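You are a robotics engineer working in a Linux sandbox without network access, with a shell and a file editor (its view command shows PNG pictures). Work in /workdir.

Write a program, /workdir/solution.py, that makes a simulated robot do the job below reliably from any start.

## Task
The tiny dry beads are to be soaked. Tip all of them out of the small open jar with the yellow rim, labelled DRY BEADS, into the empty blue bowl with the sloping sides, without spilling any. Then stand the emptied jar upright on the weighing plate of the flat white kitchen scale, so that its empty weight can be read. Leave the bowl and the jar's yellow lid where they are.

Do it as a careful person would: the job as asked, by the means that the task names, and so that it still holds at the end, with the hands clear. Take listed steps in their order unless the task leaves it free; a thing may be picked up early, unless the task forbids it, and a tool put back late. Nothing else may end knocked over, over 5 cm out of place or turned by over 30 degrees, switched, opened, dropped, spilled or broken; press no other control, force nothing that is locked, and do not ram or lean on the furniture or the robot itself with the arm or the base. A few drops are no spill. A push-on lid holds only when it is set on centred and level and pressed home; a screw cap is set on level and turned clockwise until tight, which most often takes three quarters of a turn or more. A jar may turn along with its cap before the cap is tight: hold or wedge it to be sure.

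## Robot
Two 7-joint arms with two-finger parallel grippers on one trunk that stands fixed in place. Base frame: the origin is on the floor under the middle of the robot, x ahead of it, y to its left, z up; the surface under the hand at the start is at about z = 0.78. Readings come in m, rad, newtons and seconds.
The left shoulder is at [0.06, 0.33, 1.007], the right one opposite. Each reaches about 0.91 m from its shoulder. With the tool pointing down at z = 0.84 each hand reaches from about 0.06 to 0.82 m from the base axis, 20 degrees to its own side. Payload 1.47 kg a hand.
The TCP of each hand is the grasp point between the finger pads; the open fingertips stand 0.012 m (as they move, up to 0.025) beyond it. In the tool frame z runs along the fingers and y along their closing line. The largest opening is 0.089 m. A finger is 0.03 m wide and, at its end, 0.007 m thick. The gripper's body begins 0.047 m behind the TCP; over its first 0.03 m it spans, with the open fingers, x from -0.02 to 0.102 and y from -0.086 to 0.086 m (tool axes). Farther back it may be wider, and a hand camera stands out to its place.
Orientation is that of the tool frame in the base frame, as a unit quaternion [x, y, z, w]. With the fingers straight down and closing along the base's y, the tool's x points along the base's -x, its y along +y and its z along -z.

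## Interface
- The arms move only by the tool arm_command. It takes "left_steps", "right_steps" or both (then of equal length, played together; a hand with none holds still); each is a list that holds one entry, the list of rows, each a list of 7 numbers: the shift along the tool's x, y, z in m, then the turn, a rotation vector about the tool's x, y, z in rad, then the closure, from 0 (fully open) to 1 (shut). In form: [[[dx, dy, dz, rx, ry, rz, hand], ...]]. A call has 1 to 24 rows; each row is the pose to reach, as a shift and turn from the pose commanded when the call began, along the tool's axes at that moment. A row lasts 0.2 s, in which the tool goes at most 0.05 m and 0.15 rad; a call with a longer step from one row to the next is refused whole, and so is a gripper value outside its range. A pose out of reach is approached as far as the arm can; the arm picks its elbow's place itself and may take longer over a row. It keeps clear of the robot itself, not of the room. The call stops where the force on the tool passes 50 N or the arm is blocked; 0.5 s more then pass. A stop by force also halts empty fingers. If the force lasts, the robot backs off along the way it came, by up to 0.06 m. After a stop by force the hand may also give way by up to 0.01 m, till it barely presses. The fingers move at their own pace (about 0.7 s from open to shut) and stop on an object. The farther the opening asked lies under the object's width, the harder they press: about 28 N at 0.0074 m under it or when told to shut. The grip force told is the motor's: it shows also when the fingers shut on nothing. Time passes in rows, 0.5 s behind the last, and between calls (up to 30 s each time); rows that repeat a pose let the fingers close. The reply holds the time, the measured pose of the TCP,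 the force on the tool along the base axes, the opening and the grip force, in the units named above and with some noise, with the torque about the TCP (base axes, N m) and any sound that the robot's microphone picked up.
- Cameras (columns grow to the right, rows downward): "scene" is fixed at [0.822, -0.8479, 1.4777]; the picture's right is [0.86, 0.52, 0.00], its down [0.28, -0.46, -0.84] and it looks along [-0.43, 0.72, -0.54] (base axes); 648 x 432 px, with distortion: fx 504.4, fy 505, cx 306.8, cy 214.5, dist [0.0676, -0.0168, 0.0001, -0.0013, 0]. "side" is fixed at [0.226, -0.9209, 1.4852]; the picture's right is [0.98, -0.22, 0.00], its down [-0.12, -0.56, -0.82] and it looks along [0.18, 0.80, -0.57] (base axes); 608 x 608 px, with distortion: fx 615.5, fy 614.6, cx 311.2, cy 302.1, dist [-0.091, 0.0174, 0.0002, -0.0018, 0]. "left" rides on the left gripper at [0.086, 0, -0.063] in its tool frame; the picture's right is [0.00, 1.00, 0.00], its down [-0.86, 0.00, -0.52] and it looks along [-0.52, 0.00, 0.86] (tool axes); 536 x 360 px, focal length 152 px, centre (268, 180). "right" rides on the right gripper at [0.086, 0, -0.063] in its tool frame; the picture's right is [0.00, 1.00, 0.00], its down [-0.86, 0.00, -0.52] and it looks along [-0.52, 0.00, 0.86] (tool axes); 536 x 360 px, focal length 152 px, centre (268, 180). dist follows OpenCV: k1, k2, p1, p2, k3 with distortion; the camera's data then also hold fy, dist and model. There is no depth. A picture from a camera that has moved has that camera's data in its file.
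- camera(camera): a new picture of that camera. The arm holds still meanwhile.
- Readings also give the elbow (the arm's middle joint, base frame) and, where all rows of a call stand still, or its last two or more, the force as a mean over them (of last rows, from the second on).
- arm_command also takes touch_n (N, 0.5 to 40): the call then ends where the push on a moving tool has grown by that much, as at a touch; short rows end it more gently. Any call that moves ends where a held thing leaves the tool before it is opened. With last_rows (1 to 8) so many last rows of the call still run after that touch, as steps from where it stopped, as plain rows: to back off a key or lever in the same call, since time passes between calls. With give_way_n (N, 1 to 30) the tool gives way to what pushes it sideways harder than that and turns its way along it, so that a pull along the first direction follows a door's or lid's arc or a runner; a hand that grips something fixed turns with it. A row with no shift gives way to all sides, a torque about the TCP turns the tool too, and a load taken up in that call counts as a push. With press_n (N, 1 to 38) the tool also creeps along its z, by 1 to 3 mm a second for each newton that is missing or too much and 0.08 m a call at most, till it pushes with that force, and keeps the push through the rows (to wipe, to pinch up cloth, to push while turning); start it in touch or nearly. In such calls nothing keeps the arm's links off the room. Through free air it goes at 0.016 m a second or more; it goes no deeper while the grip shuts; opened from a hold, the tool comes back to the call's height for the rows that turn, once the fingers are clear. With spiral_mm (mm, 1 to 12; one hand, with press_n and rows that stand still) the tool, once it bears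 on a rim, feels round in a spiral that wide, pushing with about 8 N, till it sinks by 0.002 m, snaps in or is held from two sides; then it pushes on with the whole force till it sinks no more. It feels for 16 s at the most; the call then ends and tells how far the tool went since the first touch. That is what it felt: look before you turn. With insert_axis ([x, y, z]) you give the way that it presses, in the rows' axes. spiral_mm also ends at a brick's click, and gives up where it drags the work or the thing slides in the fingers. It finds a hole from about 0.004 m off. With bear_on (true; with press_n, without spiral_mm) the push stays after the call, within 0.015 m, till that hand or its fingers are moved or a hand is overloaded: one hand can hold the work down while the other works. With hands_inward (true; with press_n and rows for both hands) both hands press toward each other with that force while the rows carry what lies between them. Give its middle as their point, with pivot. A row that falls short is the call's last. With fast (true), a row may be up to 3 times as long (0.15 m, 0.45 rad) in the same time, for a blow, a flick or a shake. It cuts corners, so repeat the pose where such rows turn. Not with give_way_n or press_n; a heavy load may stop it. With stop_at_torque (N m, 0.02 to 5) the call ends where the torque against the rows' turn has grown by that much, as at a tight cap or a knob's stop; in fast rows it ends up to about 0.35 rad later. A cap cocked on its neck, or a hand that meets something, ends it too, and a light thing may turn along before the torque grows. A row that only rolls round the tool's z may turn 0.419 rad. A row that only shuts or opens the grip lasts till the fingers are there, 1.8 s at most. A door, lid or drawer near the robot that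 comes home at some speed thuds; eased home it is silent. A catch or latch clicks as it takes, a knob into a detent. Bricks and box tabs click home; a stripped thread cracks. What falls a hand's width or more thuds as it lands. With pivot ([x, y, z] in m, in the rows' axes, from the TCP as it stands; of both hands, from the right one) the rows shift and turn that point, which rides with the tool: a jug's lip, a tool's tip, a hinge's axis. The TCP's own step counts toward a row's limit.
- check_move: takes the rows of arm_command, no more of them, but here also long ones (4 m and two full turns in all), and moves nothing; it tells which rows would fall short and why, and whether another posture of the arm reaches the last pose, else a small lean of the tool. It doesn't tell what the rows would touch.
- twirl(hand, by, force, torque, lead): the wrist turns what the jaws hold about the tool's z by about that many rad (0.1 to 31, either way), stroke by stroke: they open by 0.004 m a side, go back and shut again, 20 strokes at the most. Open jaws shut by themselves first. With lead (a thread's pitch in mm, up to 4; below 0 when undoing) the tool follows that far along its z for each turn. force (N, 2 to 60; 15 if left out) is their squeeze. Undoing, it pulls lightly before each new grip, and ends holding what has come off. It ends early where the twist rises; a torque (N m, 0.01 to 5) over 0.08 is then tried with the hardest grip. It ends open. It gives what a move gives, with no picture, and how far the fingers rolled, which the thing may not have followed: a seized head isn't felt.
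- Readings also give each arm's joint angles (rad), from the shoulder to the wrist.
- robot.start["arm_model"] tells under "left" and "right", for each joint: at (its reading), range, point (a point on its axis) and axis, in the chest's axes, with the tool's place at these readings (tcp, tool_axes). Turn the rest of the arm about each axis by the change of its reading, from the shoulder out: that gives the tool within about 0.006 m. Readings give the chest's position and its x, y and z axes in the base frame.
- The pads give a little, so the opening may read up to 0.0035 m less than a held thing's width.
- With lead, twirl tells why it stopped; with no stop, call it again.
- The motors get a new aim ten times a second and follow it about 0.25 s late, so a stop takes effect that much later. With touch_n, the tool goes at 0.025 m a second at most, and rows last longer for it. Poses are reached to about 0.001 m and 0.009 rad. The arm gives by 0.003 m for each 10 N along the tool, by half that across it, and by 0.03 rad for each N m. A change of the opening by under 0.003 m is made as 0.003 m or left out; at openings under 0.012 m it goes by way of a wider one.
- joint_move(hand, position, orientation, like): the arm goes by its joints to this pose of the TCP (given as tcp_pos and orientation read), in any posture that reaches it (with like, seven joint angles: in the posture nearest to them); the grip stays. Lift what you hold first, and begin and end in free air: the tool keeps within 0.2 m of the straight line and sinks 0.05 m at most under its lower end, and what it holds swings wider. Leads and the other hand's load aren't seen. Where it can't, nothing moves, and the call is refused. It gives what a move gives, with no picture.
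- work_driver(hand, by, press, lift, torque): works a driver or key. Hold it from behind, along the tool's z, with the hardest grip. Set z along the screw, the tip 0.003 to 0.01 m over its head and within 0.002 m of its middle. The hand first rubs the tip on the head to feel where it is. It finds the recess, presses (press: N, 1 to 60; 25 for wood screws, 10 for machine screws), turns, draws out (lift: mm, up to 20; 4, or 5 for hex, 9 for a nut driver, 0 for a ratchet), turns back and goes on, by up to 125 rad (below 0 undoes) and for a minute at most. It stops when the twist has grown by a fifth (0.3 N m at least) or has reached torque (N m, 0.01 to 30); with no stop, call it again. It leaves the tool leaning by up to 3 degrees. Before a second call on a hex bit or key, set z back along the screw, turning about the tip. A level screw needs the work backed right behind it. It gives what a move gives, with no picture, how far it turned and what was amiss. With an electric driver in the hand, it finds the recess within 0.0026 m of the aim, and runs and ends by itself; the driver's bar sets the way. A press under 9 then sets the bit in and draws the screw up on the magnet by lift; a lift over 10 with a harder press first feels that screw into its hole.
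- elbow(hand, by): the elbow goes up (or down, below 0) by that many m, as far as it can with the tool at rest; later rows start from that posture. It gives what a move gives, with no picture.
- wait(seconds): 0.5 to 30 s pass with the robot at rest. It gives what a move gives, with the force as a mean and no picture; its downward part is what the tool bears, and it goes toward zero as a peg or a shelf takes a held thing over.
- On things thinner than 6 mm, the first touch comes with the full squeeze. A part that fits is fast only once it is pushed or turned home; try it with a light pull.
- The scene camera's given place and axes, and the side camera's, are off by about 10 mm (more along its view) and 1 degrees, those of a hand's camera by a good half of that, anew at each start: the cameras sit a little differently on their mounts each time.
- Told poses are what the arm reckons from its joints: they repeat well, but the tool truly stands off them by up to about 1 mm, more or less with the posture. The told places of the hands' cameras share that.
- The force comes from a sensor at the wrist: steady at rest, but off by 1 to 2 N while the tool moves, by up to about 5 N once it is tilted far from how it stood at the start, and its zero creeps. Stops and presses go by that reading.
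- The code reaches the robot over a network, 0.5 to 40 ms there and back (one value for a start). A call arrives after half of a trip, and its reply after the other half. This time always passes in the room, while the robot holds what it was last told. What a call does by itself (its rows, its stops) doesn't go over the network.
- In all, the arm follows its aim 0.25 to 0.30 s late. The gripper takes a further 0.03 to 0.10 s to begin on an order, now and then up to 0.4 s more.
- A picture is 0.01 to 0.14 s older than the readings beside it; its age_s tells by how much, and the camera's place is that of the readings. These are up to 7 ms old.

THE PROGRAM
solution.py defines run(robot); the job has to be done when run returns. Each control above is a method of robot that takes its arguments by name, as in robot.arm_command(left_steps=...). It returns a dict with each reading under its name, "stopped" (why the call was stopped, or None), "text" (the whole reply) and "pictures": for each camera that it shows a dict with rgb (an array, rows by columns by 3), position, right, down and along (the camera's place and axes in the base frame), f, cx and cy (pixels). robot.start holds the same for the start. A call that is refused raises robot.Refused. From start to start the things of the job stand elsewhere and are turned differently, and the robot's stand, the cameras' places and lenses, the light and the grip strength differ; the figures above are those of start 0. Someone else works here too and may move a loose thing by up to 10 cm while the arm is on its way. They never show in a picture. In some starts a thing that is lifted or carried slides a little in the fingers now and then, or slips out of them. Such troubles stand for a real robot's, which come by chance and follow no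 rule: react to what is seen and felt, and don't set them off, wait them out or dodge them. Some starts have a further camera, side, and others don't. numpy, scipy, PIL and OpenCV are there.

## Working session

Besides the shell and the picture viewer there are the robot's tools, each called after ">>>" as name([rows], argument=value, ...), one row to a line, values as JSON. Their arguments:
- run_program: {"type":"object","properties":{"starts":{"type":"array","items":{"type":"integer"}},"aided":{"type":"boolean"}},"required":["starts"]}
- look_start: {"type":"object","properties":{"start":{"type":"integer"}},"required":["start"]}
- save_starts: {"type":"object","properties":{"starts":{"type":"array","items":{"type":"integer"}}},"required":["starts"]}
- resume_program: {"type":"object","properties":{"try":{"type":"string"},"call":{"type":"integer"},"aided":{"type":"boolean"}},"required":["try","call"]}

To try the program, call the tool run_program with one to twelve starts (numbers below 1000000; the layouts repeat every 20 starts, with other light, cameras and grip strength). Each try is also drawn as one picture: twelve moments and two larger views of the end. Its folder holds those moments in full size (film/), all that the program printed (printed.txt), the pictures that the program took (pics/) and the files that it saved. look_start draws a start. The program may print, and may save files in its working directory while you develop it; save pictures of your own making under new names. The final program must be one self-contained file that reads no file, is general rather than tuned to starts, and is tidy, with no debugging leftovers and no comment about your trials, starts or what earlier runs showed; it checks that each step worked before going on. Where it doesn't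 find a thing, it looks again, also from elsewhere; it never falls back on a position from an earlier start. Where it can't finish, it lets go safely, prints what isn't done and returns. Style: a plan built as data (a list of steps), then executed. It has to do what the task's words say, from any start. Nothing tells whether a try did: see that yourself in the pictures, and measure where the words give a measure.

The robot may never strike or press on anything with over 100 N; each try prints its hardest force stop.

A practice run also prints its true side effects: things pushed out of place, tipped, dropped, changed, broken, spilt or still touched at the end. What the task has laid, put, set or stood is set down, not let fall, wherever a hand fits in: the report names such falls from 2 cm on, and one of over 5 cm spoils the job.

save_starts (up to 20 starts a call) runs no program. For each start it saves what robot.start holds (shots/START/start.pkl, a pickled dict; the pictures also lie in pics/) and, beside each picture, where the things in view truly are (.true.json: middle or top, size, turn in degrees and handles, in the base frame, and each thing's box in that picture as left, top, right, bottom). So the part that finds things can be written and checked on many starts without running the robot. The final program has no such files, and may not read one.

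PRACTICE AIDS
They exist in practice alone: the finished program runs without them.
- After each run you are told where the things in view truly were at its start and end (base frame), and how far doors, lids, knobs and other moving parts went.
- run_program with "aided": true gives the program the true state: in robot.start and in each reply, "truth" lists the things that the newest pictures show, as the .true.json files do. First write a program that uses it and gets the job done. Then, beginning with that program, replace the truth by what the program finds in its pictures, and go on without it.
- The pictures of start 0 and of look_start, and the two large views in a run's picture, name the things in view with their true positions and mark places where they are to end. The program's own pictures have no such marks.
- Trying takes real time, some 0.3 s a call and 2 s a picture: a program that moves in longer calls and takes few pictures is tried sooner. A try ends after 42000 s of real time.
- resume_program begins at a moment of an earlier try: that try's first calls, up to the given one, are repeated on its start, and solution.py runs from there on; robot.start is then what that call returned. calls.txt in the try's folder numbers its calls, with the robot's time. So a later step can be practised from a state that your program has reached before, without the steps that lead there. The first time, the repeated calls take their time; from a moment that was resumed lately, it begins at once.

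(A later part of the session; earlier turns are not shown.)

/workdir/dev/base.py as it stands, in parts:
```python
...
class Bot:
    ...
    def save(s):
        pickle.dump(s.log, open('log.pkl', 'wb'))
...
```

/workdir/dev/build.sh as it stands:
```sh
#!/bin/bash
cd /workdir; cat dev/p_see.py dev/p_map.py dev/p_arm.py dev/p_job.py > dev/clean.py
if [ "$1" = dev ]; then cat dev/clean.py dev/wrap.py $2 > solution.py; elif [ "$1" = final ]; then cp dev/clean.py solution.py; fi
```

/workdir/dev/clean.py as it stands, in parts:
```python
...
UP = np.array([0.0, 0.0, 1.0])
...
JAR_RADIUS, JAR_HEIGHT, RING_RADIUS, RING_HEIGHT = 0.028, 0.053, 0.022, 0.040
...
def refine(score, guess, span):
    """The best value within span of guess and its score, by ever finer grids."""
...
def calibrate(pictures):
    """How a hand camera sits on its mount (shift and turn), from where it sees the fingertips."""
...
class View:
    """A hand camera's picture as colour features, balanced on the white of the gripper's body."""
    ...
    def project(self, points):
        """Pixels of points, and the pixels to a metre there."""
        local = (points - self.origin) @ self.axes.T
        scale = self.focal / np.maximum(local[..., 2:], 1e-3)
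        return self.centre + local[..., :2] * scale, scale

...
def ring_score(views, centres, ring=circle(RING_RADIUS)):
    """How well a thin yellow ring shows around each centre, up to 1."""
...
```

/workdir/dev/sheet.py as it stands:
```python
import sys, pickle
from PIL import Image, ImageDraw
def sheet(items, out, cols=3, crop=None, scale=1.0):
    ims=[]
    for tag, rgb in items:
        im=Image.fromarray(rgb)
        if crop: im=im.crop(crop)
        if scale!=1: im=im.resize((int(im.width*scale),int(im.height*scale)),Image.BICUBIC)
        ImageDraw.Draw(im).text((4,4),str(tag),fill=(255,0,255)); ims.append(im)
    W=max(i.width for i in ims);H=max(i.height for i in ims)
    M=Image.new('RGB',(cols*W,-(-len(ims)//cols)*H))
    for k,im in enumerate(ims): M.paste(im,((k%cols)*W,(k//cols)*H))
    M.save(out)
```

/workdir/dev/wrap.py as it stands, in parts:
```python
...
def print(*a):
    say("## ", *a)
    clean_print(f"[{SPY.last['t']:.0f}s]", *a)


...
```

>>> run_program(starts=[125,126,127,128,129,130,131,132], aided=true)

```text
start 125: the program ran to its end; ended at 173 s after 80 calls; force stops 0; side effects: none; picture: runs/013_start125/film.png
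truly, at the start (base frame, m): dry beads jar middle [0.483, -0.326, 0.806], turned 141.0 degrees; soaking bowl middle [0.404, 0.097, 0.81], turned -146.0 degrees; kitchen scale pan top [0.801, 0.19, 0.798], turned -90.0 degrees; dry beads jar lid middle [0.43, -0.25, 0.786], turned -90.0 degrees
truly, at the end (base frame, m): dry beads jar middle [0.807, 0.19, 0.824], turned 115.0 degrees; soaking bowl middle [0.404, 0.097, 0.81], turned -146.0 degrees; kitchen scale pan top [0.801, 0.19, 0.798], turned -90.0 degrees; dry beads jar lid middle [0.43, -0.25, 0.786], turned -90.0 degrees
truly, parts that move: kitchen scale tare button slides from 0 (shut) to 2 (open) mm: -0 at the start, -0 to -0 on the way, -0 at the end; dial turns from 0 (shut) to 355 (open) degrees: 0 at the start, 0 to 0 on the way, 0 at the end; top craft drawer unit drawer slides from 0 (shut) to 365 (open) mm: 0 at the start, 0 to 0 on the way, 0 at the end
[173s] Done: the beads are in the bowl and the empty jar stands on the scale.

start 126: the program ran to its end; ended at 197 s after 88 calls; force stops 0; side effects: none; picture: runs/013_start126/film.png
truly, at the start (base frame, m): dry beads jar middle [0.475, -0.232, 0.806], turned -116.0 degrees; soaking bowl middle [0.412, 0.098, 0.81], turned -32.0 degrees; kitchen scale pan top [0.834, 0.09, 0.798], turned -90.0 degrees; dry beads jar lid middle [0.43, -0.35, 0.786], turned -90.0 degrees; spoon middle [0.621, -0.24, 0.789], turned -82.0 degrees
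truly, at the end (base frame, m): dry beads jar middle [0.835, 0.091, 0.824], turned -93.0 degrees; soaking bowl middle [0.412, 0.098, 0.81], turned -32.0 degrees; kitchen scale pan top [0.834, 0.09, 0.798], turned -90.0 degrees; dry beads jar lid middle [0.43, -0.35, 0.786], turned -90.0 degrees
truly, parts that move: kitchen scale tare button slides from 0 (shut) to 2 (open) mm: -0 at the start, -0 to -0 on the way, -0 at the end; dial turns from 0 (shut) to 355 (open) degrees: 0 at the start, 0 to 0 on the way, 0 at the end; top craft drawer unit drawer slides from 0 (shut) to 365 (open) mm: 0 at the start, 0 to 0 on the way, 0 at the end
[102s] Could not stand the jar where the other hand reaches it: the jar left the fingers.
[197s] Done: the beads are in the bowl and the empty jar stands on the scale.

start 127: the program ran to its end; ended at 136 s after 62 calls; force stops 0; side effects: none; picture: runs/013_start127/film.png
truly, at the start (base frame, m): dry beads jar middle [0.386, -0.226, 0.806], turned 42.0 degrees; soaking bowl middle [0.545, 0.113, 0.81], turned -131.0 degrees; kitchen scale pan top [0.818, 0.041, 0.798], turned -90.0 degrees; dry beads jar lid middle [0.48, -0.35, 0.786], turned -90.0 degrees
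truly, at the end (base frame, m): dry beads jar middle [0.821, 0.041, 0.824], turned 83.0 degrees; soaking bowl middle [0.545, 0.113, 0.81], turned -131.0 degrees; kitchen scale pan top [0.818, 0.041, 0.798], turned -90.0 degrees; dry beads jar lid middle [0.48, -0.35, 0.786], turned -90.0 degrees
truly, parts that move: kitchen scale tare button slides from 0 (shut) to 2 (open) mm: -0 at the start, -0 to -0 on the way, -0 at the end; top craft drawer unit drawer slides from 0 (shut) to 365 (open) mm: 0 at the start, 0 to 0 on the way, 0 at the end
[136s] Done: the beads are in the bowl and the empty jar stands on the scale.

start 128: the program ran to its end; ended at 136 s after 60 calls; force stops 0; side effects: none; picture: runs/013_start128/film.png
truly, at the start (base frame, m): dry beads jar middle [0.32, 0.004, 0.806], turned 46.0 degrees; soaking bowl middle [0.422, 0.192, 0.81], turned 135.0 degrees; kitchen scale pan top [0.821, 0.19, 0.798], turned -90.0 degrees; dry beads jar lid middle [0.43, -0.25, 0.786], turned -90.0 degrees; spoon middle [0.608, -0.14, 0.789], turned -82.0 degrees
truly, at the end (base frame, m): dry beads jar middle [0.823, 0.189, 0.824], turned 144.0 degrees; soaking bowl middle [0.422, 0.192, 0.81], turned 135.0 degrees; kitchen scale pan top [0.821, 0.19, 0.798], turned -90.0 degrees; dry beads jar lid middle [0.43, -0.25, 0.786], turned -90.0 degrees
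truly, parts that move: kitchen scale tare button slides from 0 (shut) to 2 (open) mm: -0 at the start, -0 to -0 on the way, -0 at the end; dial turns from 0 (shut) to 355 (open) degrees: 0 at the start, 0 to 0 on the way, 0 at the end; top craft drawer unit drawer slides from 0 (shut) to 365 (open) mm: 0 at the start, 0 to 0 on the way, 0 at the end
[136s] Done: the beads are in the bowl and the empty jar stands on the scale.

start 129: the program ran to its end; ended at 131 s after 59 calls; force stops 0; side effects: none; picture: runs/013_start129/film.png
truly, at the start (base frame, m): dry beads jar middle [0.336, -0.244, 0.806], turned -134.0 degrees; soaking bowl middle [0.427, 0.035, 0.81], turned -95.0 degrees; kitchen scale pan top [0.768, 0.184, 0.798], turned -90.0 degrees; dry beads jar lid middle [0.43, -0.3, 0.786], turned -90.0 degrees; spoon middle [0.555, -0.146, 0.789], turned -82.0 degrees
truly, at the end (base frame, m): dry beads jar middle [0.767, 0.182, 0.824], turned -74.0 degrees; soaking bowl middle [0.427, 0.035, 0.81], turned -95.0 degrees; kitchen scale pan top [0.768, 0.184, 0.798], turned -90.0 degrees; dry beads jar lid middle [0.43, -0.3, 0.786], turned -90.0 degrees
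truly, parts that move: kitchen scale tare button slides from 0 (shut) to 2 (open) mm: -0 at the start, -0 to -0 on the way, -0 at the end; dial turns from 0 (shut) to 355 (open) degrees: 0 at the start, 0 to 0 on the way, 0 at the end; top craft drawer unit drawer slides from 0 (shut) to 365 (open) mm: 0 at the start, 0 to 0 on the way, 0 at the end; second craft drawer unit drawer slides from 0 (shut) to 365 (open) mm: 0 at the start, 0 to 0 on the way, 0 at the end; ink pad lid turns from 0 (shut) to 176 (open) degrees: 176 at the start, 176 to 176 on the way, 176 at the end
[131s] Done: the beads are in the bowl and the empty jar stands on the scale.

start 130: the program ran to its end; ended at 137 s after 64 calls; force stops 0; side effects: none; picture: runs/013_start130/film.png
truly, at the start (base frame, m): dry beads jar middle [0.321, -0.169, 0.806], turned 0.0 degrees; soaking bowl middle [0.498, 0.116, 0.81], turned -139.0 degrees; kitchen scale pan top [0.733, 0.09, 0.798], turned -90.0 degrees; spoon middle [0.52, -0.24, 0.789], turned -82.0 degrees; dry beads jar lid middle [0.43, -0.35, 0.786], turned -90.0 degrees
truly, at the end (base frame, m): dry beads jar middle [0.739, 0.089, 0.824], turned 38.0 degrees; soaking bowl middle [0.498, 0.116, 0.81], turned -139.0 degrees; kitchen scale pan top [0.733, 0.09, 0.798], turned -90.0 degrees; dry beads jar lid middle [0.43, -0.35, 0.786], turned -90.0 degrees
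truly, parts that move: kitchen scale tare button slides from 0 (shut) to 2 (open) mm: -0 at the start, -0 to -0 on the way, -0 at the end; dial turns from 0 (shut) to 355 (open) degrees: 0 at the start, 0 to 0 on the way, 0 at the end; top craft drawer unit drawer slides from 0 (shut) to 365 (open) mm: 0 at the start, 0 to 0 on the way, 0 at the end
[137s] Done: the beads are in the bowl and the empty jar stands on the scale.

start 131: the program ran to its end; ended at 143 s after 64 calls; force stops 0; side effects: none; picture: runs/013_start131/film.png
truly, at the start (base frame, m): dry beads jar middle [0.633, 0.015, 0.806], turned -160.0 degrees; soaking bowl middle [0.453, 0.004, 0.81], turned -81.0 degrees; kitchen scale pan top [0.806, 0.19, 0.798], turned -90.0 degrees; dry beads jar lid middle [0.43, -0.25, 0.786], turned -90.0 degrees; spoon middle [0.593, -0.14, 0.789], turned -82.0 degrees
truly, at the end (base frame, m): dry beads jar middle [0.807, 0.188, 0.824], turned -119.0 degrees; soaking bowl middle [0.453, 0.004, 0.81], turned -81.0 degrees; kitchen scale pan top [0.806, 0.19, 0.798], turned -90.0 degrees; dry beads jar lid middle [0.43, -0.25, 0.786], turned -90.0 degrees
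truly, parts that move: kitchen scale tare button slides from 0 (shut) to 2 (open) mm: -0 at the start, -0 to -0 on the way, -0 at the end; dial turns from 0 (shut) to 355 (open) degrees: 0 at the start, 0 to 0 on the way, 0 at the end; top craft drawer unit drawer slides from 0 (shut) to 365 (open) mm: 0 at the start, 0 to 0 on the way, 0 at the end
[143s] Done: the beads are in the bowl and the empty jar stands on the scale.

start 132: the program ran to its end; ended at 141 s after 66 calls; force stops 0; side effects: none; picture: runs/013_start132/film.png
truly, at the start (base frame, m): dry beads jar middle [0.33, -0.351, 0.806], turned 142.0 degrees; soaking bowl middle [0.588, 0.024, 0.81], turned -6.0 degrees; kitchen scale pan top [0.818, 0.075, 0.798], turned -90.0 degrees; dry beads jar lid middle [0.48, -0.3, 0.786], turned -90.0 degrees
truly, at the end (base frame, m): dry beads jar middle [0.819, 0.072, 0.824], turned -150.0 degrees; soaking bowl middle [0.588, 0.024, 0.81], turned -6.0 degrees; kitchen scale pan top [0.818, 0.075, 0.798], turned -90.0 degrees; dry beads jar lid middle [0.48, -0.3, 0.786], turned -90.0 degrees
truly, parts that move: kitchen scale tare button slides from 0 (shut) to 2 (open) mm: -0 at the start, -0 to -0 on the way, -0 at the end; top craft drawer unit drawer slides from 0 (shut) to 365 (open) mm: 0 at the start, 0 to 0 on the way, 0 at the end
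[141s] Done: the beads are in the bowl and the empty jar stands on the scale.
```

```bash
cd /workdir && python3 dev/digest.py 013
```

```text
013_start125 jar 0.30/0.43/0.82/0.90 bowl 0.66/0.26 scale 0.66/0.76 beads [0.0, 0.288] ease 0.80 slide 15 | plan rrl
013_start126 jar 0.19/0.51/0.87/0.77 bowl 0.66/0.38 scale 0.73/0.83 beads [0.0, 0.396] ease 0.83 slide 4 | plan rrl; SLIP#43 45s z0.839 set_down/carry; plan l
013_start127 jar 0.08/0.38/0.69/0.58 bowl 0.65/0.32 scale 0.69/0.54 beads [0.0, 0.354] ease 0.44 slide 11 | plan ll
013_start128 jar 0.15/0.69/0.84/0.80 bowl 0.63/0.43 scale 0.73/0.73 beads [0.0, 0.578] ease 0.51 slide 1 | plan ll
013_start129 jar 0.40/0.49/0.85/0.78 bowl 0.61/0.43 scale 0.76/0.82 beads [0.0, 0.521] ease 0.55 slide 4 | plan ll
013_start130 jar 0.28/0.42/0.71/0.65 bowl 0.75/0.53 scale 0.82/0.78 beads [0.0, 0.493] ease 0.69 slide 14 | plan rr
013_start131 jar 0.29/0.37/0.78/0.74 bowl 0.68/0.44 scale 0.80/0.74 beads [0.0, 0.502] ease 0.77 slide 3 | plan ll
013_start132 jar 0.28/0.56/0.80/0.76 bowl 0.72/0.42 scale 0.76/0.50 beads [0.0, 0.505] ease 0.85 slide 1 | plan ll
```

>>> run_program(starts=[133,134,135,136,137,138,139,140], aided=true)

```text
start 133: the program ran to its end; ended at 134 s after 60 calls; force stops 0; side effects: none; picture: runs/014_start133/film.png
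truly, at the start (base frame, m): dry beads jar middle [0.392, -0.175, 0.806], turned -97.0 degrees; soaking bowl middle [0.334, 0.132, 0.81], turned 125.0 degrees; kitchen scale pan top [0.715, 0.09, 0.798], turned -90.0 degrees; spoon middle [0.502, -0.24, 0.789], turned -82.0 degrees; dry beads jar lid middle [0.43, -0.35, 0.786], turned -90.0 degrees
truly, at the end (base frame, m): dry beads jar middle [0.716, 0.091, 0.824], turned 75.0 degrees; soaking bowl middle [0.334, 0.132, 0.81], turned 125.0 degrees; kitchen scale pan top [0.715, 0.09, 0.798], turned -90.0 degrees; dry beads jar lid middle [0.43, -0.35, 0.786], turned -90.0 degrees
truly, parts that move: kitchen scale tare button slides from 0 (shut) to 2 (open) mm: -0 at the start, -0 to -0 on the way, -0 at the end; dial turns from 0 (shut) to 355 (open) degrees: 0 at the start, 0 to 0 on the way, 0 at the end; top craft drawer unit drawer slides from 0 (shut) to 365 (open) mm: 0 at the start, 0 to 0 on the way, 0 at the end
[134s] Done: the beads are in the bowl and the empty jar stands on the scale.

start 134: the program ran to its end; ended at 142 s after 62 calls; force stops 0; side effects: none; picture: runs/014_start134/film.png
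truly, at the start (base frame, m): dry beads jar middle [0.312, -0.155, 0.806], turned 156.0 degrees; soaking bowl middle [0.31, 0.164, 0.81], turned -98.0 degrees; kitchen scale pan top [0.719, 0.14, 0.798], turned -90.0 degrees
truly, at the end (base frame, m): dry beads jar middle [0.721, 0.145, 0.824], turned 37.0 degrees; soaking bowl middle [0.31, 0.164, 0.81], turned -98.0 degrees; kitchen scale pan top [0.719, 0.14, 0.798], turned -90.0 degrees; dry beads jar lid middle [0.43, -0.3, 0.786], turned -90.0 degrees
truly, parts that move: kitchen scale tare button slides from 0 (shut) to 2 (open) mm: -0 at the start, -0 to -0 on the way, -0 at the end; dial turns from 0 (shut) to 355 (open) degrees: 0 at the start, 0 to 0 on the way, 0 at the end; top craft drawer unit drawer slides from 0 (shut) to 365 (open) mm: 0 at the start, 0 to 0 on the way, 0 at the end
[142s] Done: the beads are in the bowl and the empty jar stands on the scale.

start 135: the program ran to its end; ended at 136 s after 62 calls; force stops 0; side effects: none; picture: runs/014_start135/film.png
truly, at the start (base frame, m): dry beads jar middle [0.229, -0.275, 0.806], turned 8.0 degrees; soaking bowl middle [0.423, -0.002, 0.81], turned -49.0 degrees; kitchen scale pan top [0.783, 0.14, 0.798], turned -90.0 degrees; dry beads jar lid middle [0.38, -0.3, 0.786], turned -90.0 degrees; spoon middle [0.57, -0.19, 0.789], turned -82.0 degrees; kitchen scale tare button middle [0.679, 0.085, 0.799], slid to -0.0 (shut 0.0, open 0.002)
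truly, at the end (base frame, m): dry beads jar middle [0.782, 0.14, 0.824], turned 82.0 degrees; soaking bowl middle [0.423, -0.002, 0.81], turned -49.0 degrees; kitchen scale pan top [0.783, 0.14, 0.798], turned -90.0 degrees; dry beads jar lid middle [0.38, -0.3, 0.786], turned -90.0 degrees; orange tape liner middle [0.585, -0.551, 0.79], its own corners [[0.531, -0.529, 0.79], [0.535, -0.58, 0.79], [0.64, -0.572, 0.79], [0.636, -0.521, 0.79]], 100% lying open; clear phone case middle [0.599, -0.549, 0.785], turned -86.0 degrees; phone middle [0.599, -0.549, 0.785], turned -86.0 degrees; gift card middle [0.66, 0.48, 0.871], turned -86.0 degrees; water bead pouch middle [0.597, -0.436, 0.786]
truly, parts that move: kitchen scale tare button slides from 0 (shut) to 2 (open) mm: -0 at the start, -0 to -0 on the way, -0 at the end; top craft drawer unit drawer slides from 0 (shut) to 365 (open) mm: 0 at the start, 0 to 0 on the way, 0 at the end; dial turns from 0 (shut) to 355 (open) degrees: 0 at the start, 0 to 0 on the way, 0 at the end
[136s] Done: the beads are in the bowl and the empty jar stands on the scale.

start 136: the program ran to its end; ended at 179 s after 83 calls; force stops 0; side effects: none; picture: runs/014_start136/film.png
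truly, at the start (base frame, m): dry beads jar middle [0.582, -0.391, 0.806], turned 147.0 degrees; soaking bowl middle [0.479, 0.122, 0.81], turned -62.0 degrees; kitchen scale pan top [0.767, 0.09, 0.798], turned -90.0 degrees; dry beads jar lid middle [0.48, -0.35, 0.786], turned -90.0 degrees; spoon middle [0.554, -0.24, 0.789], turned -82.0 degrees
truly, at the end (base frame, m): dry beads jar middle [0.769, 0.09, 0.824], turned -11.0 degrees; soaking bowl middle [0.479, 0.122, 0.81], turned -62.0 degrees; kitchen scale pan top [0.767, 0.09, 0.798], turned -90.0 degrees; dry beads jar lid middle [0.48, -0.35, 0.786], turned -90.0 degrees
truly, parts that move: kitchen scale tare button slides from 0 (shut) to 2 (open) mm: -0 at the start, -0 to -0 on the way, -0 at the end; dial turns from 0 (shut) to 355 (open) degrees: 0 at the start, 0 to 0 on the way, 0 at the end; rubber roll turns from 0 (shut) to 360 (open) degrees: 0 at the start, 0 to 0 on the way, 0 at the end; top craft drawer unit drawer slides from 0 (shut) to 365 (open) mm: 0 at the start, 0 to 0 on the way, 0 at the end
[179s] Done: the beads are in the bowl and the empty jar stands on the scale.

start 137: the program ran to its end; ended at 185 s after 83 calls; force stops 0; side effects: none; picture: runs/014_start137/film.png
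truly, at the start (base frame, m): dry beads jar middle [0.666, -0.396, 0.806], turned -38.0 degrees; soaking bowl middle [0.466, -0.103, 0.81], turned -98.0 degrees; kitchen scale pan top [0.846, 0.09, 0.798], turned -90.0 degrees
truly, at the end (base frame, m): dry beads jar middle [0.852, 0.089, 0.824], turned -8.0 degrees; soaking bowl middle [0.466, -0.103, 0.81], turned -98.0 degrees; kitchen scale pan top [0.846, 0.09, 0.798], turned -90.0 degrees; dry beads jar lid middle [0.43, -0.35, 0.786], turned -90.0 degrees
truly, parts that move: kitchen scale tare button slides from 0 (shut) to 2 (open) mm: -0 at the start, -0 to -0 on the way, -0 at the end; dial turns from 0 (shut) to 355 (open) degrees: 0 at the start, 0 to 0 on the way, 0 at the end; rubber roll turns from 0 (shut) to 360 (open) degrees: 0 at the start, 0 to 0 on the way, 0 at the end; top craft drawer unit drawer slides from 0 (shut) to 365 (open) mm: 0 at the start, 0 to 0 on the way, 0 at the end; ink pad lid turns from 0 (shut) to 176 (open) degrees: 176 at the start, 176 to 176 on the way, 176 at the end
[185s] Done: the beads are in the bowl and the empty jar stands on the scale.

start 138: the program ran to its end; ended at 138 s after 64 calls; force stops 0; side effects: none; picture: runs/014_start138/film.png
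truly, at the start (base frame, m): dry beads jar middle [0.385, -0.415, 0.806], turned 117.0 degrees; soaking bowl middle [0.508, 0.132, 0.81], turned 127.0 degrees; kitchen scale pan top [0.768, 0.076, 0.798], turned -90.0 degrees; dry beads jar lid middle [0.43, -0.3, 0.786], turned -90.0 degrees; spoon middle [0.555, -0.254, 0.789], turned -82.0 degrees
truly, at the end (base frame, m): dry beads jar middle [0.77, 0.075, 0.824], turned -165.0 degrees; soaking bowl middle [0.508, 0.132, 0.81], turned 127.0 degrees; kitchen scale pan top [0.768, 0.076, 0.798], turned -90.0 degrees; dry beads jar lid middle [0.43, -0.3, 0.786], turned -90.0 degrees
truly, parts that move: kitchen scale tare button slides from 0 (shut) to 2 (open) mm: -0 at the start, -0 to -0 on the way, -0 at the end; dial turns from 0 (shut) to 355 (open) degrees: 0 at the start, 0 to 0 on the way, 0 at the end
[138s] Done: the beads are in the bowl and the empty jar stands on the scale.

start 139: the program ran to its end; ended at 146 s after 66 calls; force stops 0; side effects: none; picture: runs/014_start139/film.png
truly, at the start (base frame, m): dry beads jar middle [0.402, -0.43, 0.806], turned -142.0 degrees; soaking bowl middle [0.551, 0.177, 0.81], turned 51.0 degrees; kitchen scale pan top [0.818, 0.08, 0.798], turned -90.0 degrees
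truly, at the end (base frame, m): dry beads jar middle [0.819, 0.08, 0.824], turned -97.0 degrees; soaking bowl middle [0.551, 0.177, 0.81], turned 51.0 degrees; kitchen scale pan top [0.818, 0.08, 0.798], turned -90.0 degrees; dry beads jar lid middle [0.48, -0.3, 0.786], turned -90.0 degrees
truly, parts that move: kitchen scale tare button slides from 0 (shut) to 2 (open) mm: -0 at the start, -0 to -0 on the way, -0 at the end; top craft drawer unit drawer slides from 0 (shut) to 365 (open) mm: 0 at the start, 0 to 0 on the way, 0 at the end; dial turns from 0 (shut) to 355 (open) degrees: 0 at the start, 0 to 0 on the way, 0 at the end
[146s] Done: the beads are in the bowl and the empty jar stands on the scale.

start 140: the program ran to its end; ended at 141 s after 61 calls; force stops 0; side effects: none; picture: runs/014_start140/film.png
truly, at the start (base frame, m): dry beads jar middle [0.401, -0.462, 0.806], turned 12.0 degrees; soaking bowl middle [0.315, 0.047, 0.81], turned 110.0 degrees; kitchen scale pan top [0.719, 0.09, 0.798], turned -90.0 degrees; kitchen scale tare button middle [0.615, 0.035, 0.799], slid to -0.0 (shut 0.0, open 0.002); dry beads jar lid middle [0.43, -0.35, 0.786], turned -90.0 degrees; spoon middle [0.506, -0.24, 0.789], turned -82.0 degrees; kitchen scale middle [0.701, 0.09, 0.789], turned -90.0 degrees
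truly, at the end (base frame, m): dry beads jar middle [0.717, 0.09, 0.824], turned -113.0 degrees; soaking bowl middle [0.315, 0.047, 0.81], turned 110.0 degrees; kitchen scale pan top [0.719, 0.09, 0.798], turned -90.0 degrees; dry beads jar lid middle [0.43, -0.35, 0.786], turned -90.0 degrees
truly, parts that move: kitchen scale tare button slides from 0 (shut) to 2 (open) mm: -0 at the start, -0 to -0 on the way, -0 at the end; dial turns from 0 (shut) to 355 (open) degrees: 0 at the start, 0 to 0 on the way, 0 at the end; top craft drawer unit drawer slides from 0 (shut) to 365 (open) mm: 0 at the start, 0 to 0 on the way, 0 at the end
[141s] Done: the beads are in the bowl and the empty jar stands on the scale.
```

```bash
cd /workdir && python3 dev/digest.py 014; cat > dev/ends.py <<'EOF'
"""ends.py RUNPREFIX... : the last two hand pictures of each try (jar on the scale, bowl), from pics/"""
import sys,glob,json,numpy as np
from PIL import Image, ImageDraw
tiles=[]
for d in sorted(sum((glob.glob(f'/workdir/runs/{p}_start*') for p in sys.argv[1:]),[])):
    f=sorted(glob.glob(d+'/pics/*.png'))[-2:]
    a=Image.open(f[0]).crop((158,40,378,240)); b=Image.open(f[1]).crop((198,40,338,240))
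    t=Image.new('RGB',(360,200)); t.paste(a,(0,0)); t.paste(b,(220,0)); ImageDraw.Draw(t).text((3,3),d.split('start')[1],fill=(255,0,255)); tiles.append(t)
cols=4; M=Image.new('RGB',(cols*364,-(-len(tiles)//cols)*204))
for k,t in enumerate(tiles): M.paste(t,(k%cols*364,k//cols*204))
M.save('/workdir/view/ends.png')
EOF
python3 dev/ends.py 012 013 014
```

```text
014_start133 jar 0.29/0.54/0.91/0.78 bowl 0.80/0.44 scale 0.78/0.80 beads [0.0, 0.547] ease 0.62 slide 2 | plan rr
014_start134 jar 0.38/0.46/0.83/0.62 bowl 0.73/0.40 scale 0.84/0.77 beads [0.0, 0.562] ease 0.51 slide 2 | plan rr
014_start135 jar 0.26/0.47/0.89/0.86 bowl 0.62/0.45 scale 0.74/0.75 beads [0.0, 0.424] ease 0.80 slide 10 | plan ll
014_start136 jar 0.47/0.52/0.80/0.71 bowl 0.70/0.37 scale 0.67/0.69 beads [0.0, 0.635] ease 0.22 slide 2 | plan rll
014_start137 jar 0.37/0.45/0.77/0.88 bowl 0.72/0.34 scale 0.73/0.74 beads [0.0, 0.285] ease 0.49 slide 4 | plan rll
014_start138 jar 0.19/0.55/0.89/0.82 bowl 0.77/0.59 scale 0.77/0.86 beads [0.0, 0.253] ease 0.43 slide 4 | plan rr
014_start139 jar 0.13/0.75/0.87/0.82 bowl 0.78/0.43 scale 0.82/0.59 beads [0.0, 0.649] ease 0.28 slide 1 | plan ll
014_start140 jar 0.25/0.50/0.93/0.83 bowl 0.77/0.41 scale 0.80/0.79 beads [0.0, 0.549] ease 0.94 slide 9 | plan rr
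```

View /workdir/view/ends.png

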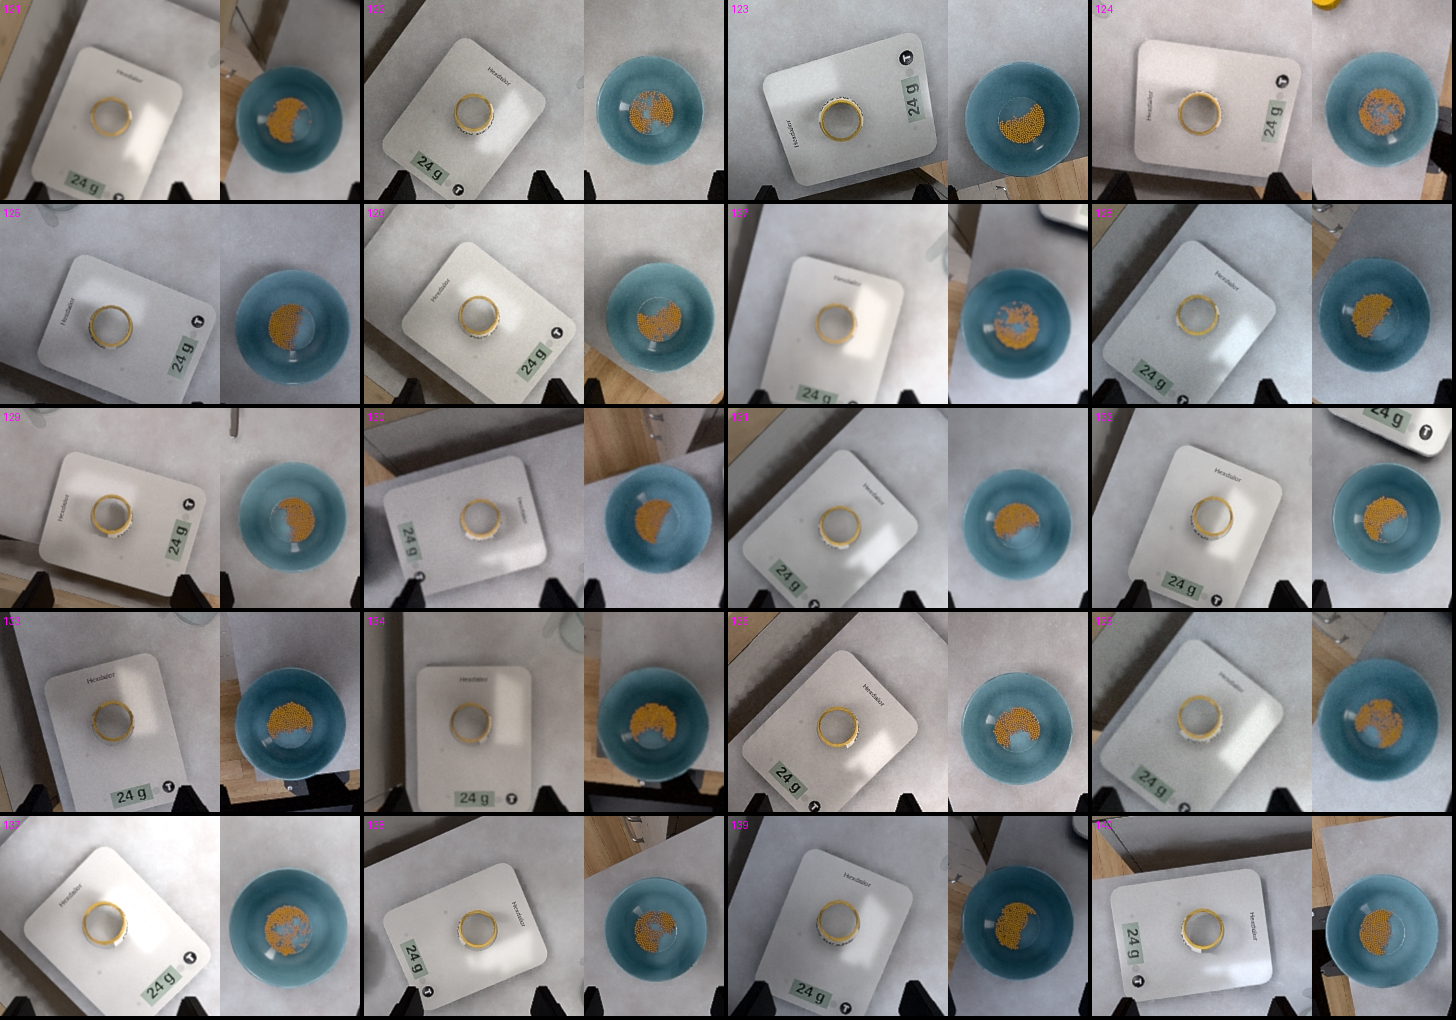

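```bash
cd /workdir && dev/build.sh dev && grep -h "spot_jar" runs/013_start127/trace.txt runs/014_start139/trace.txt runs/013_start128/trace.txt | cut -c14-120 | awk 'NR==1||NR==7||NR==13'; cat > dev/t_survey.py <<'EOF'
import pickle,sys,glob,numpy as np
sys.path.insert(0,'/workdir/dev')
from clean import *
from sheet import sheet
np.set_printoptions(precision=2,suppress=True,linewidth=200)
def load(s):
    L=pickle.load(open(sorted(glob.glob(f'/workdir/runs/*_start{s}/log.pkl'))[-1],'rb'))
    m={h:calibrate([e['pic'] for e in L[:6] if e['cam']==h]) for h in('left','right')}
    return L,m
if __name__=='__main__':
    items=[]
    for s in sys.argv[1:]:
        L,m=load(s); V=[View(e['pic'],m[e['cam']]) for e in L[:6]]; J=np.array(L[5]['truth']['dry beads jar']['centre'])-[0,0,0.026]
        out=[]
        for v,e in zip(V,L):
            f,sc=refine(lambda p:ring_score([v],p+RING_HEIGHT*UP),J,[0.005,0.005,0]); out.append(sc)
            u=v.project(J+0.03*UP)[0].astype(int); pad=np.pad(e['pic']['rgb'],((400,400),(400,400),(0,0)))
            u=np.clip(u,-300,800); items.append((f"{s} {sc:.2f}",np.ascontiguousarray(pad[min(u[1],700)+365:min(u[1],700)+435,u[0]+365:u[0]+435])))
        print(s,J,np.array(out))
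    sheet(items,'/workdir/view/s.png',6,None,3)
EOF
python3 dev/t_survey.py 127 139 128 138
```

```text
spot_jar [ 0.386 -0.222  0.78 ] err [-0.333  4.083] scores 0.08 0.06 0.04 0.04
spot_jar [ 0.425 -0.396  0.78 ] err [22.917 33.583] scores 0.13 0.11 0.08 0.06
spot_jar [0.819 0.08  0.798] err [0.375 0.   ] scores 0.82 0.10 0.09 0.09
127 [ 0.39 -0.23  0.78] [0.06 0.   0.16 0.   0.   0.  ]
139 [ 0.4  -0.43  0.78] [0.22 0.   0.   0.   0.   0.  ]
128 [0.32 0.   0.78] [0.   0.   0.22 0.   0.   0.25]
138 [ 0.39 -0.41  0.78] [0.25 0.09 0.12 0.   0.   0.  ]
```

View /workdir/view/s.png

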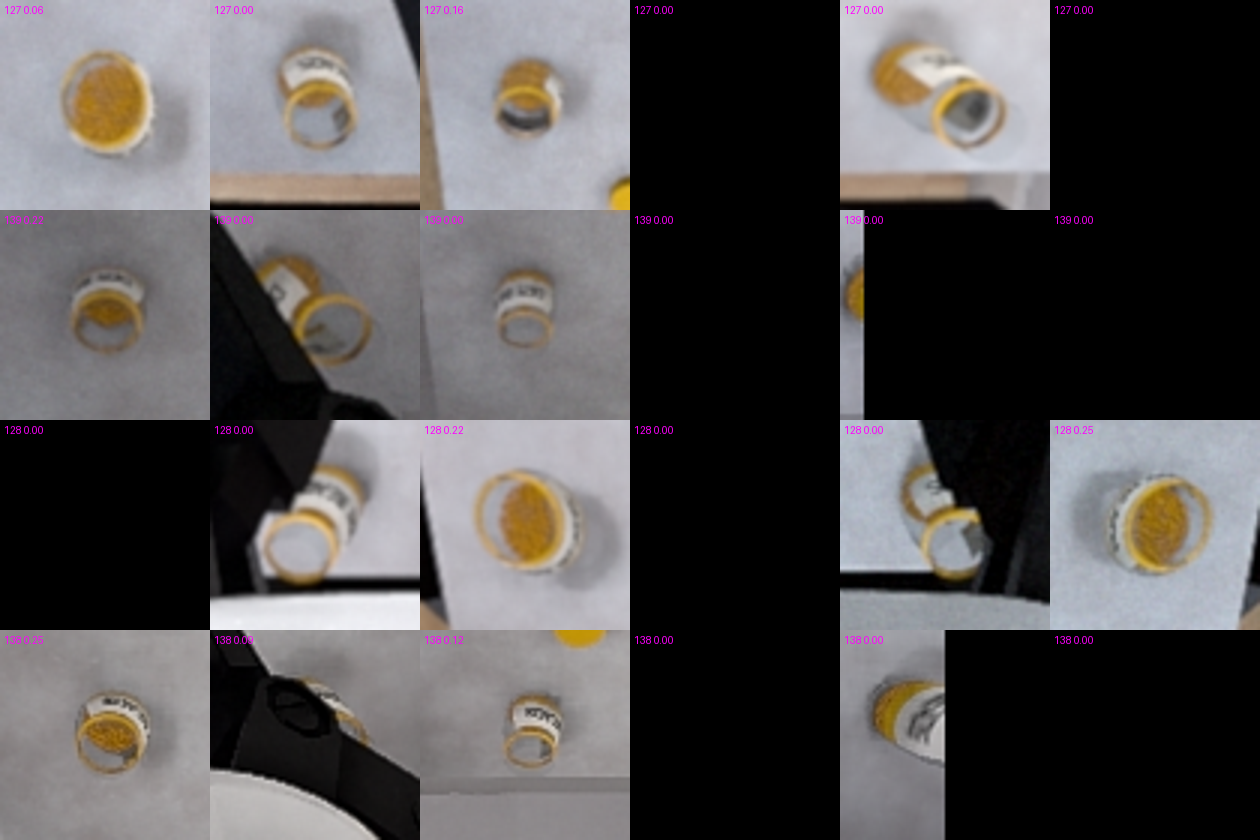

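```bash
cd /workdir && cat > dev/slides.py <<'EOF'
import sys,glob,re,numpy as np
for d in sorted(sum((glob.glob(f'/workdir/runs/{p}_start*') for p in sys.argv[1:]),[])):
    prev=None; ev=[]
    for l in open(d+'/trace.txt'):
        m=re.match(r'\s*(\d+)\s+([\d.]+) (\w) (.*?): \[(.*?)\] hd \S+ ln (\S+) w (\S+) ease ([\d.-]+)(?: rel \[(.*?)\] tilt (\d+))?',l)
        if not m: continue
        if not m[9]:
            if 'left the tool' in l: ev.append(f"OUT@{float(m[2])-t0:.0f}s")
            prev=None; continue
        r=np.array(m[9].split(),float); a=np.radians(42); down=r[0]*np.sin(a)+r[2]*np.cos(a); fwd=-r[0]*np.cos(a)+r[2]*np.sin(a); tw=float(m[10])-(42-float(m[6]))
        if prev is None: t0=float(m[2]); ev.append(f"[grip d{down:.0f} f{fwd:.0f}]"); prev=r
        elif np.linalg.norm(r-prev)>2.5: ev.append(f"{float(m[2])-t0:.0f}s {m[4].split('/')[-1].strip()} d{down:.0f} f{fwd:.0f} t{tw:.0f} w{float(m[7])*1000:.0f}"); prev=r
    if any('s ' in e or 'OUT' in e for e in ev): print(d[-3:],' '.join(e+';' for e in ev))
EOF
python3 dev/slides.py 012 013 014; python3 - <<'EOF'
import sys; sys.path.insert(0,'/workdir/dev')
from t_survey import *
acc={}
P=[]
for s in range(121,141):
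    L,m=load(s)
    for h in('left','right'):
        g=np.max([e['pic']['rgb'].mean(2) for e in L[:6] if e['cam']==h],0); P.append(g<np.percentile(g[180:290,130:406],[5,60]).mean())
from PIL import Image, ImageDraw
im=Image.fromarray(np.uint8(255-255*np.mean(P,0))).convert('RGB')
im2=Image.fromarray(L[0]['pic']['rgb'])
M=Image.new('RGB',(1072,360)); M.paste(im,(0,0)); M.paste(im2,(536,0)); d=ImageDraw.Draw(M)
for o in (0,536):
  for s in (1,-1):
    d.polygon([(o+268+s*x,y) for x,y in [(0,308),(82,308),(50,232),(52,204),(84,204),(116,262),(236,360),(0,360)]],outline=(255,0,0))
M.save('/workdir/view/s.png')
EOF
```

```text
121 [grip d5 f5]; 40s carry d9 f3 t5 w54; 44s carry d11 f-0 t7 w54;
122 [grip d6 f7]; 22s pour d6 f11 t0 w54; 47s carry d8 f10 t1 w54;
123 [grip d5 f7]; OUT@3s; [grip d6 f8]; 14s aim d8 f9 t0 w54; 37s pour d11 f7 t6 w54; 56s carry d13 f5 t5 w54;
124 [grip d5 f9]; OUT@2s; [grip d5 f7]; 3s carry d15 f5 t0 w54; 28s pour d13 f6 t-2 w54; 40s carry d14 f8 t4 w54; OUT@45s; [grip d5 f8]; 7s carry d8 f7 t2 w54; 20s carry d11 f4 t5 w54;
125 [grip d6 f8]; 4s carry d11 f9 t2 w54; 11s carry d17 f5 t7 w54; 38s pour d20 f6 t11 w54; [grip d3 f13];
126 [grip d5 f6]; 15s aim d6 f8 t0 w55; OUT@45s; [grip d5 f6];
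127 [grip d5 f6]; 4s carry d15 f6 t1 w54;
129 [grip d5 f6]; 47s carry d7 f3 t3 w54;
130 [grip d5 f7]; 3s carry d7 f4 t2 w54; 18s pour d8 f8 t1 w54; 39s carry d12 f2 t4 w54; 42s carry d14 f-0 t11 w54;
131 [grip d5 f6]; 44s carry d8 f6 t3 w54;
135 [grip d6 f5]; 14s aim d9 f5 t-4 w54; 44s carry d12 f2 t5 w54; 48s carry d14 f-0 t9 w54;
137 [grip d2 f8]; [grip d5 f9]; 18s pour d7 f11 t0 w54;
138 [grip d5 f5]; 15s aim d7 f8 t-1 w54;
140 [grip d5 f7]; 16s carry d5 f9 t1 w54; 48s carry d10 f4 t0 w53; 58s carry d12 f2 t2 w53;
```

View /workdir/view/s.png

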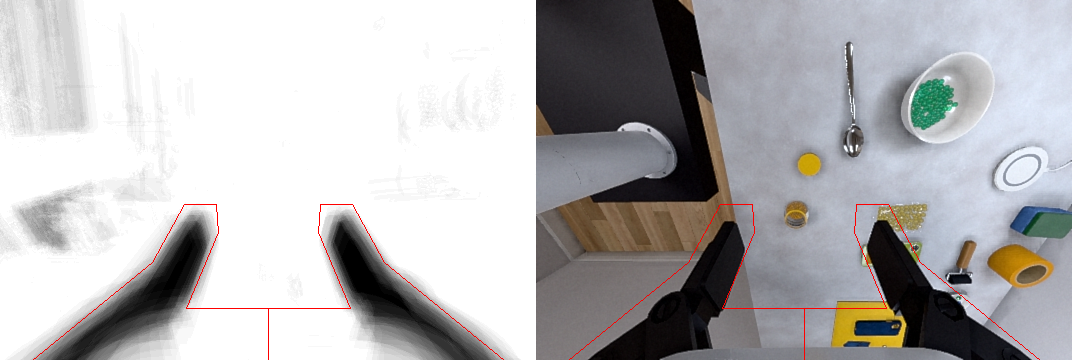

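```bash
cd /workdir && cat > dev/t_hand.py <<'EOF'
import sys; sys.path.insert(0,'/workdir/dev')
from t_survey import *
items=[]
for s in (121,124,125,127,130,135,137,139):
    L,m=load(s)
    for tag in('aim','weigh'):
        e=[e for e in L if e['tag'].endswith(tag)][0]
        items.append((f"{s} {tag}",e['pic']['rgb']))
sheet(items,'/workdir/view/s.png',4,(208,160,328,300),2.5)
EOF
python3 dev/t_hand.py
```

```text
(no output)
```

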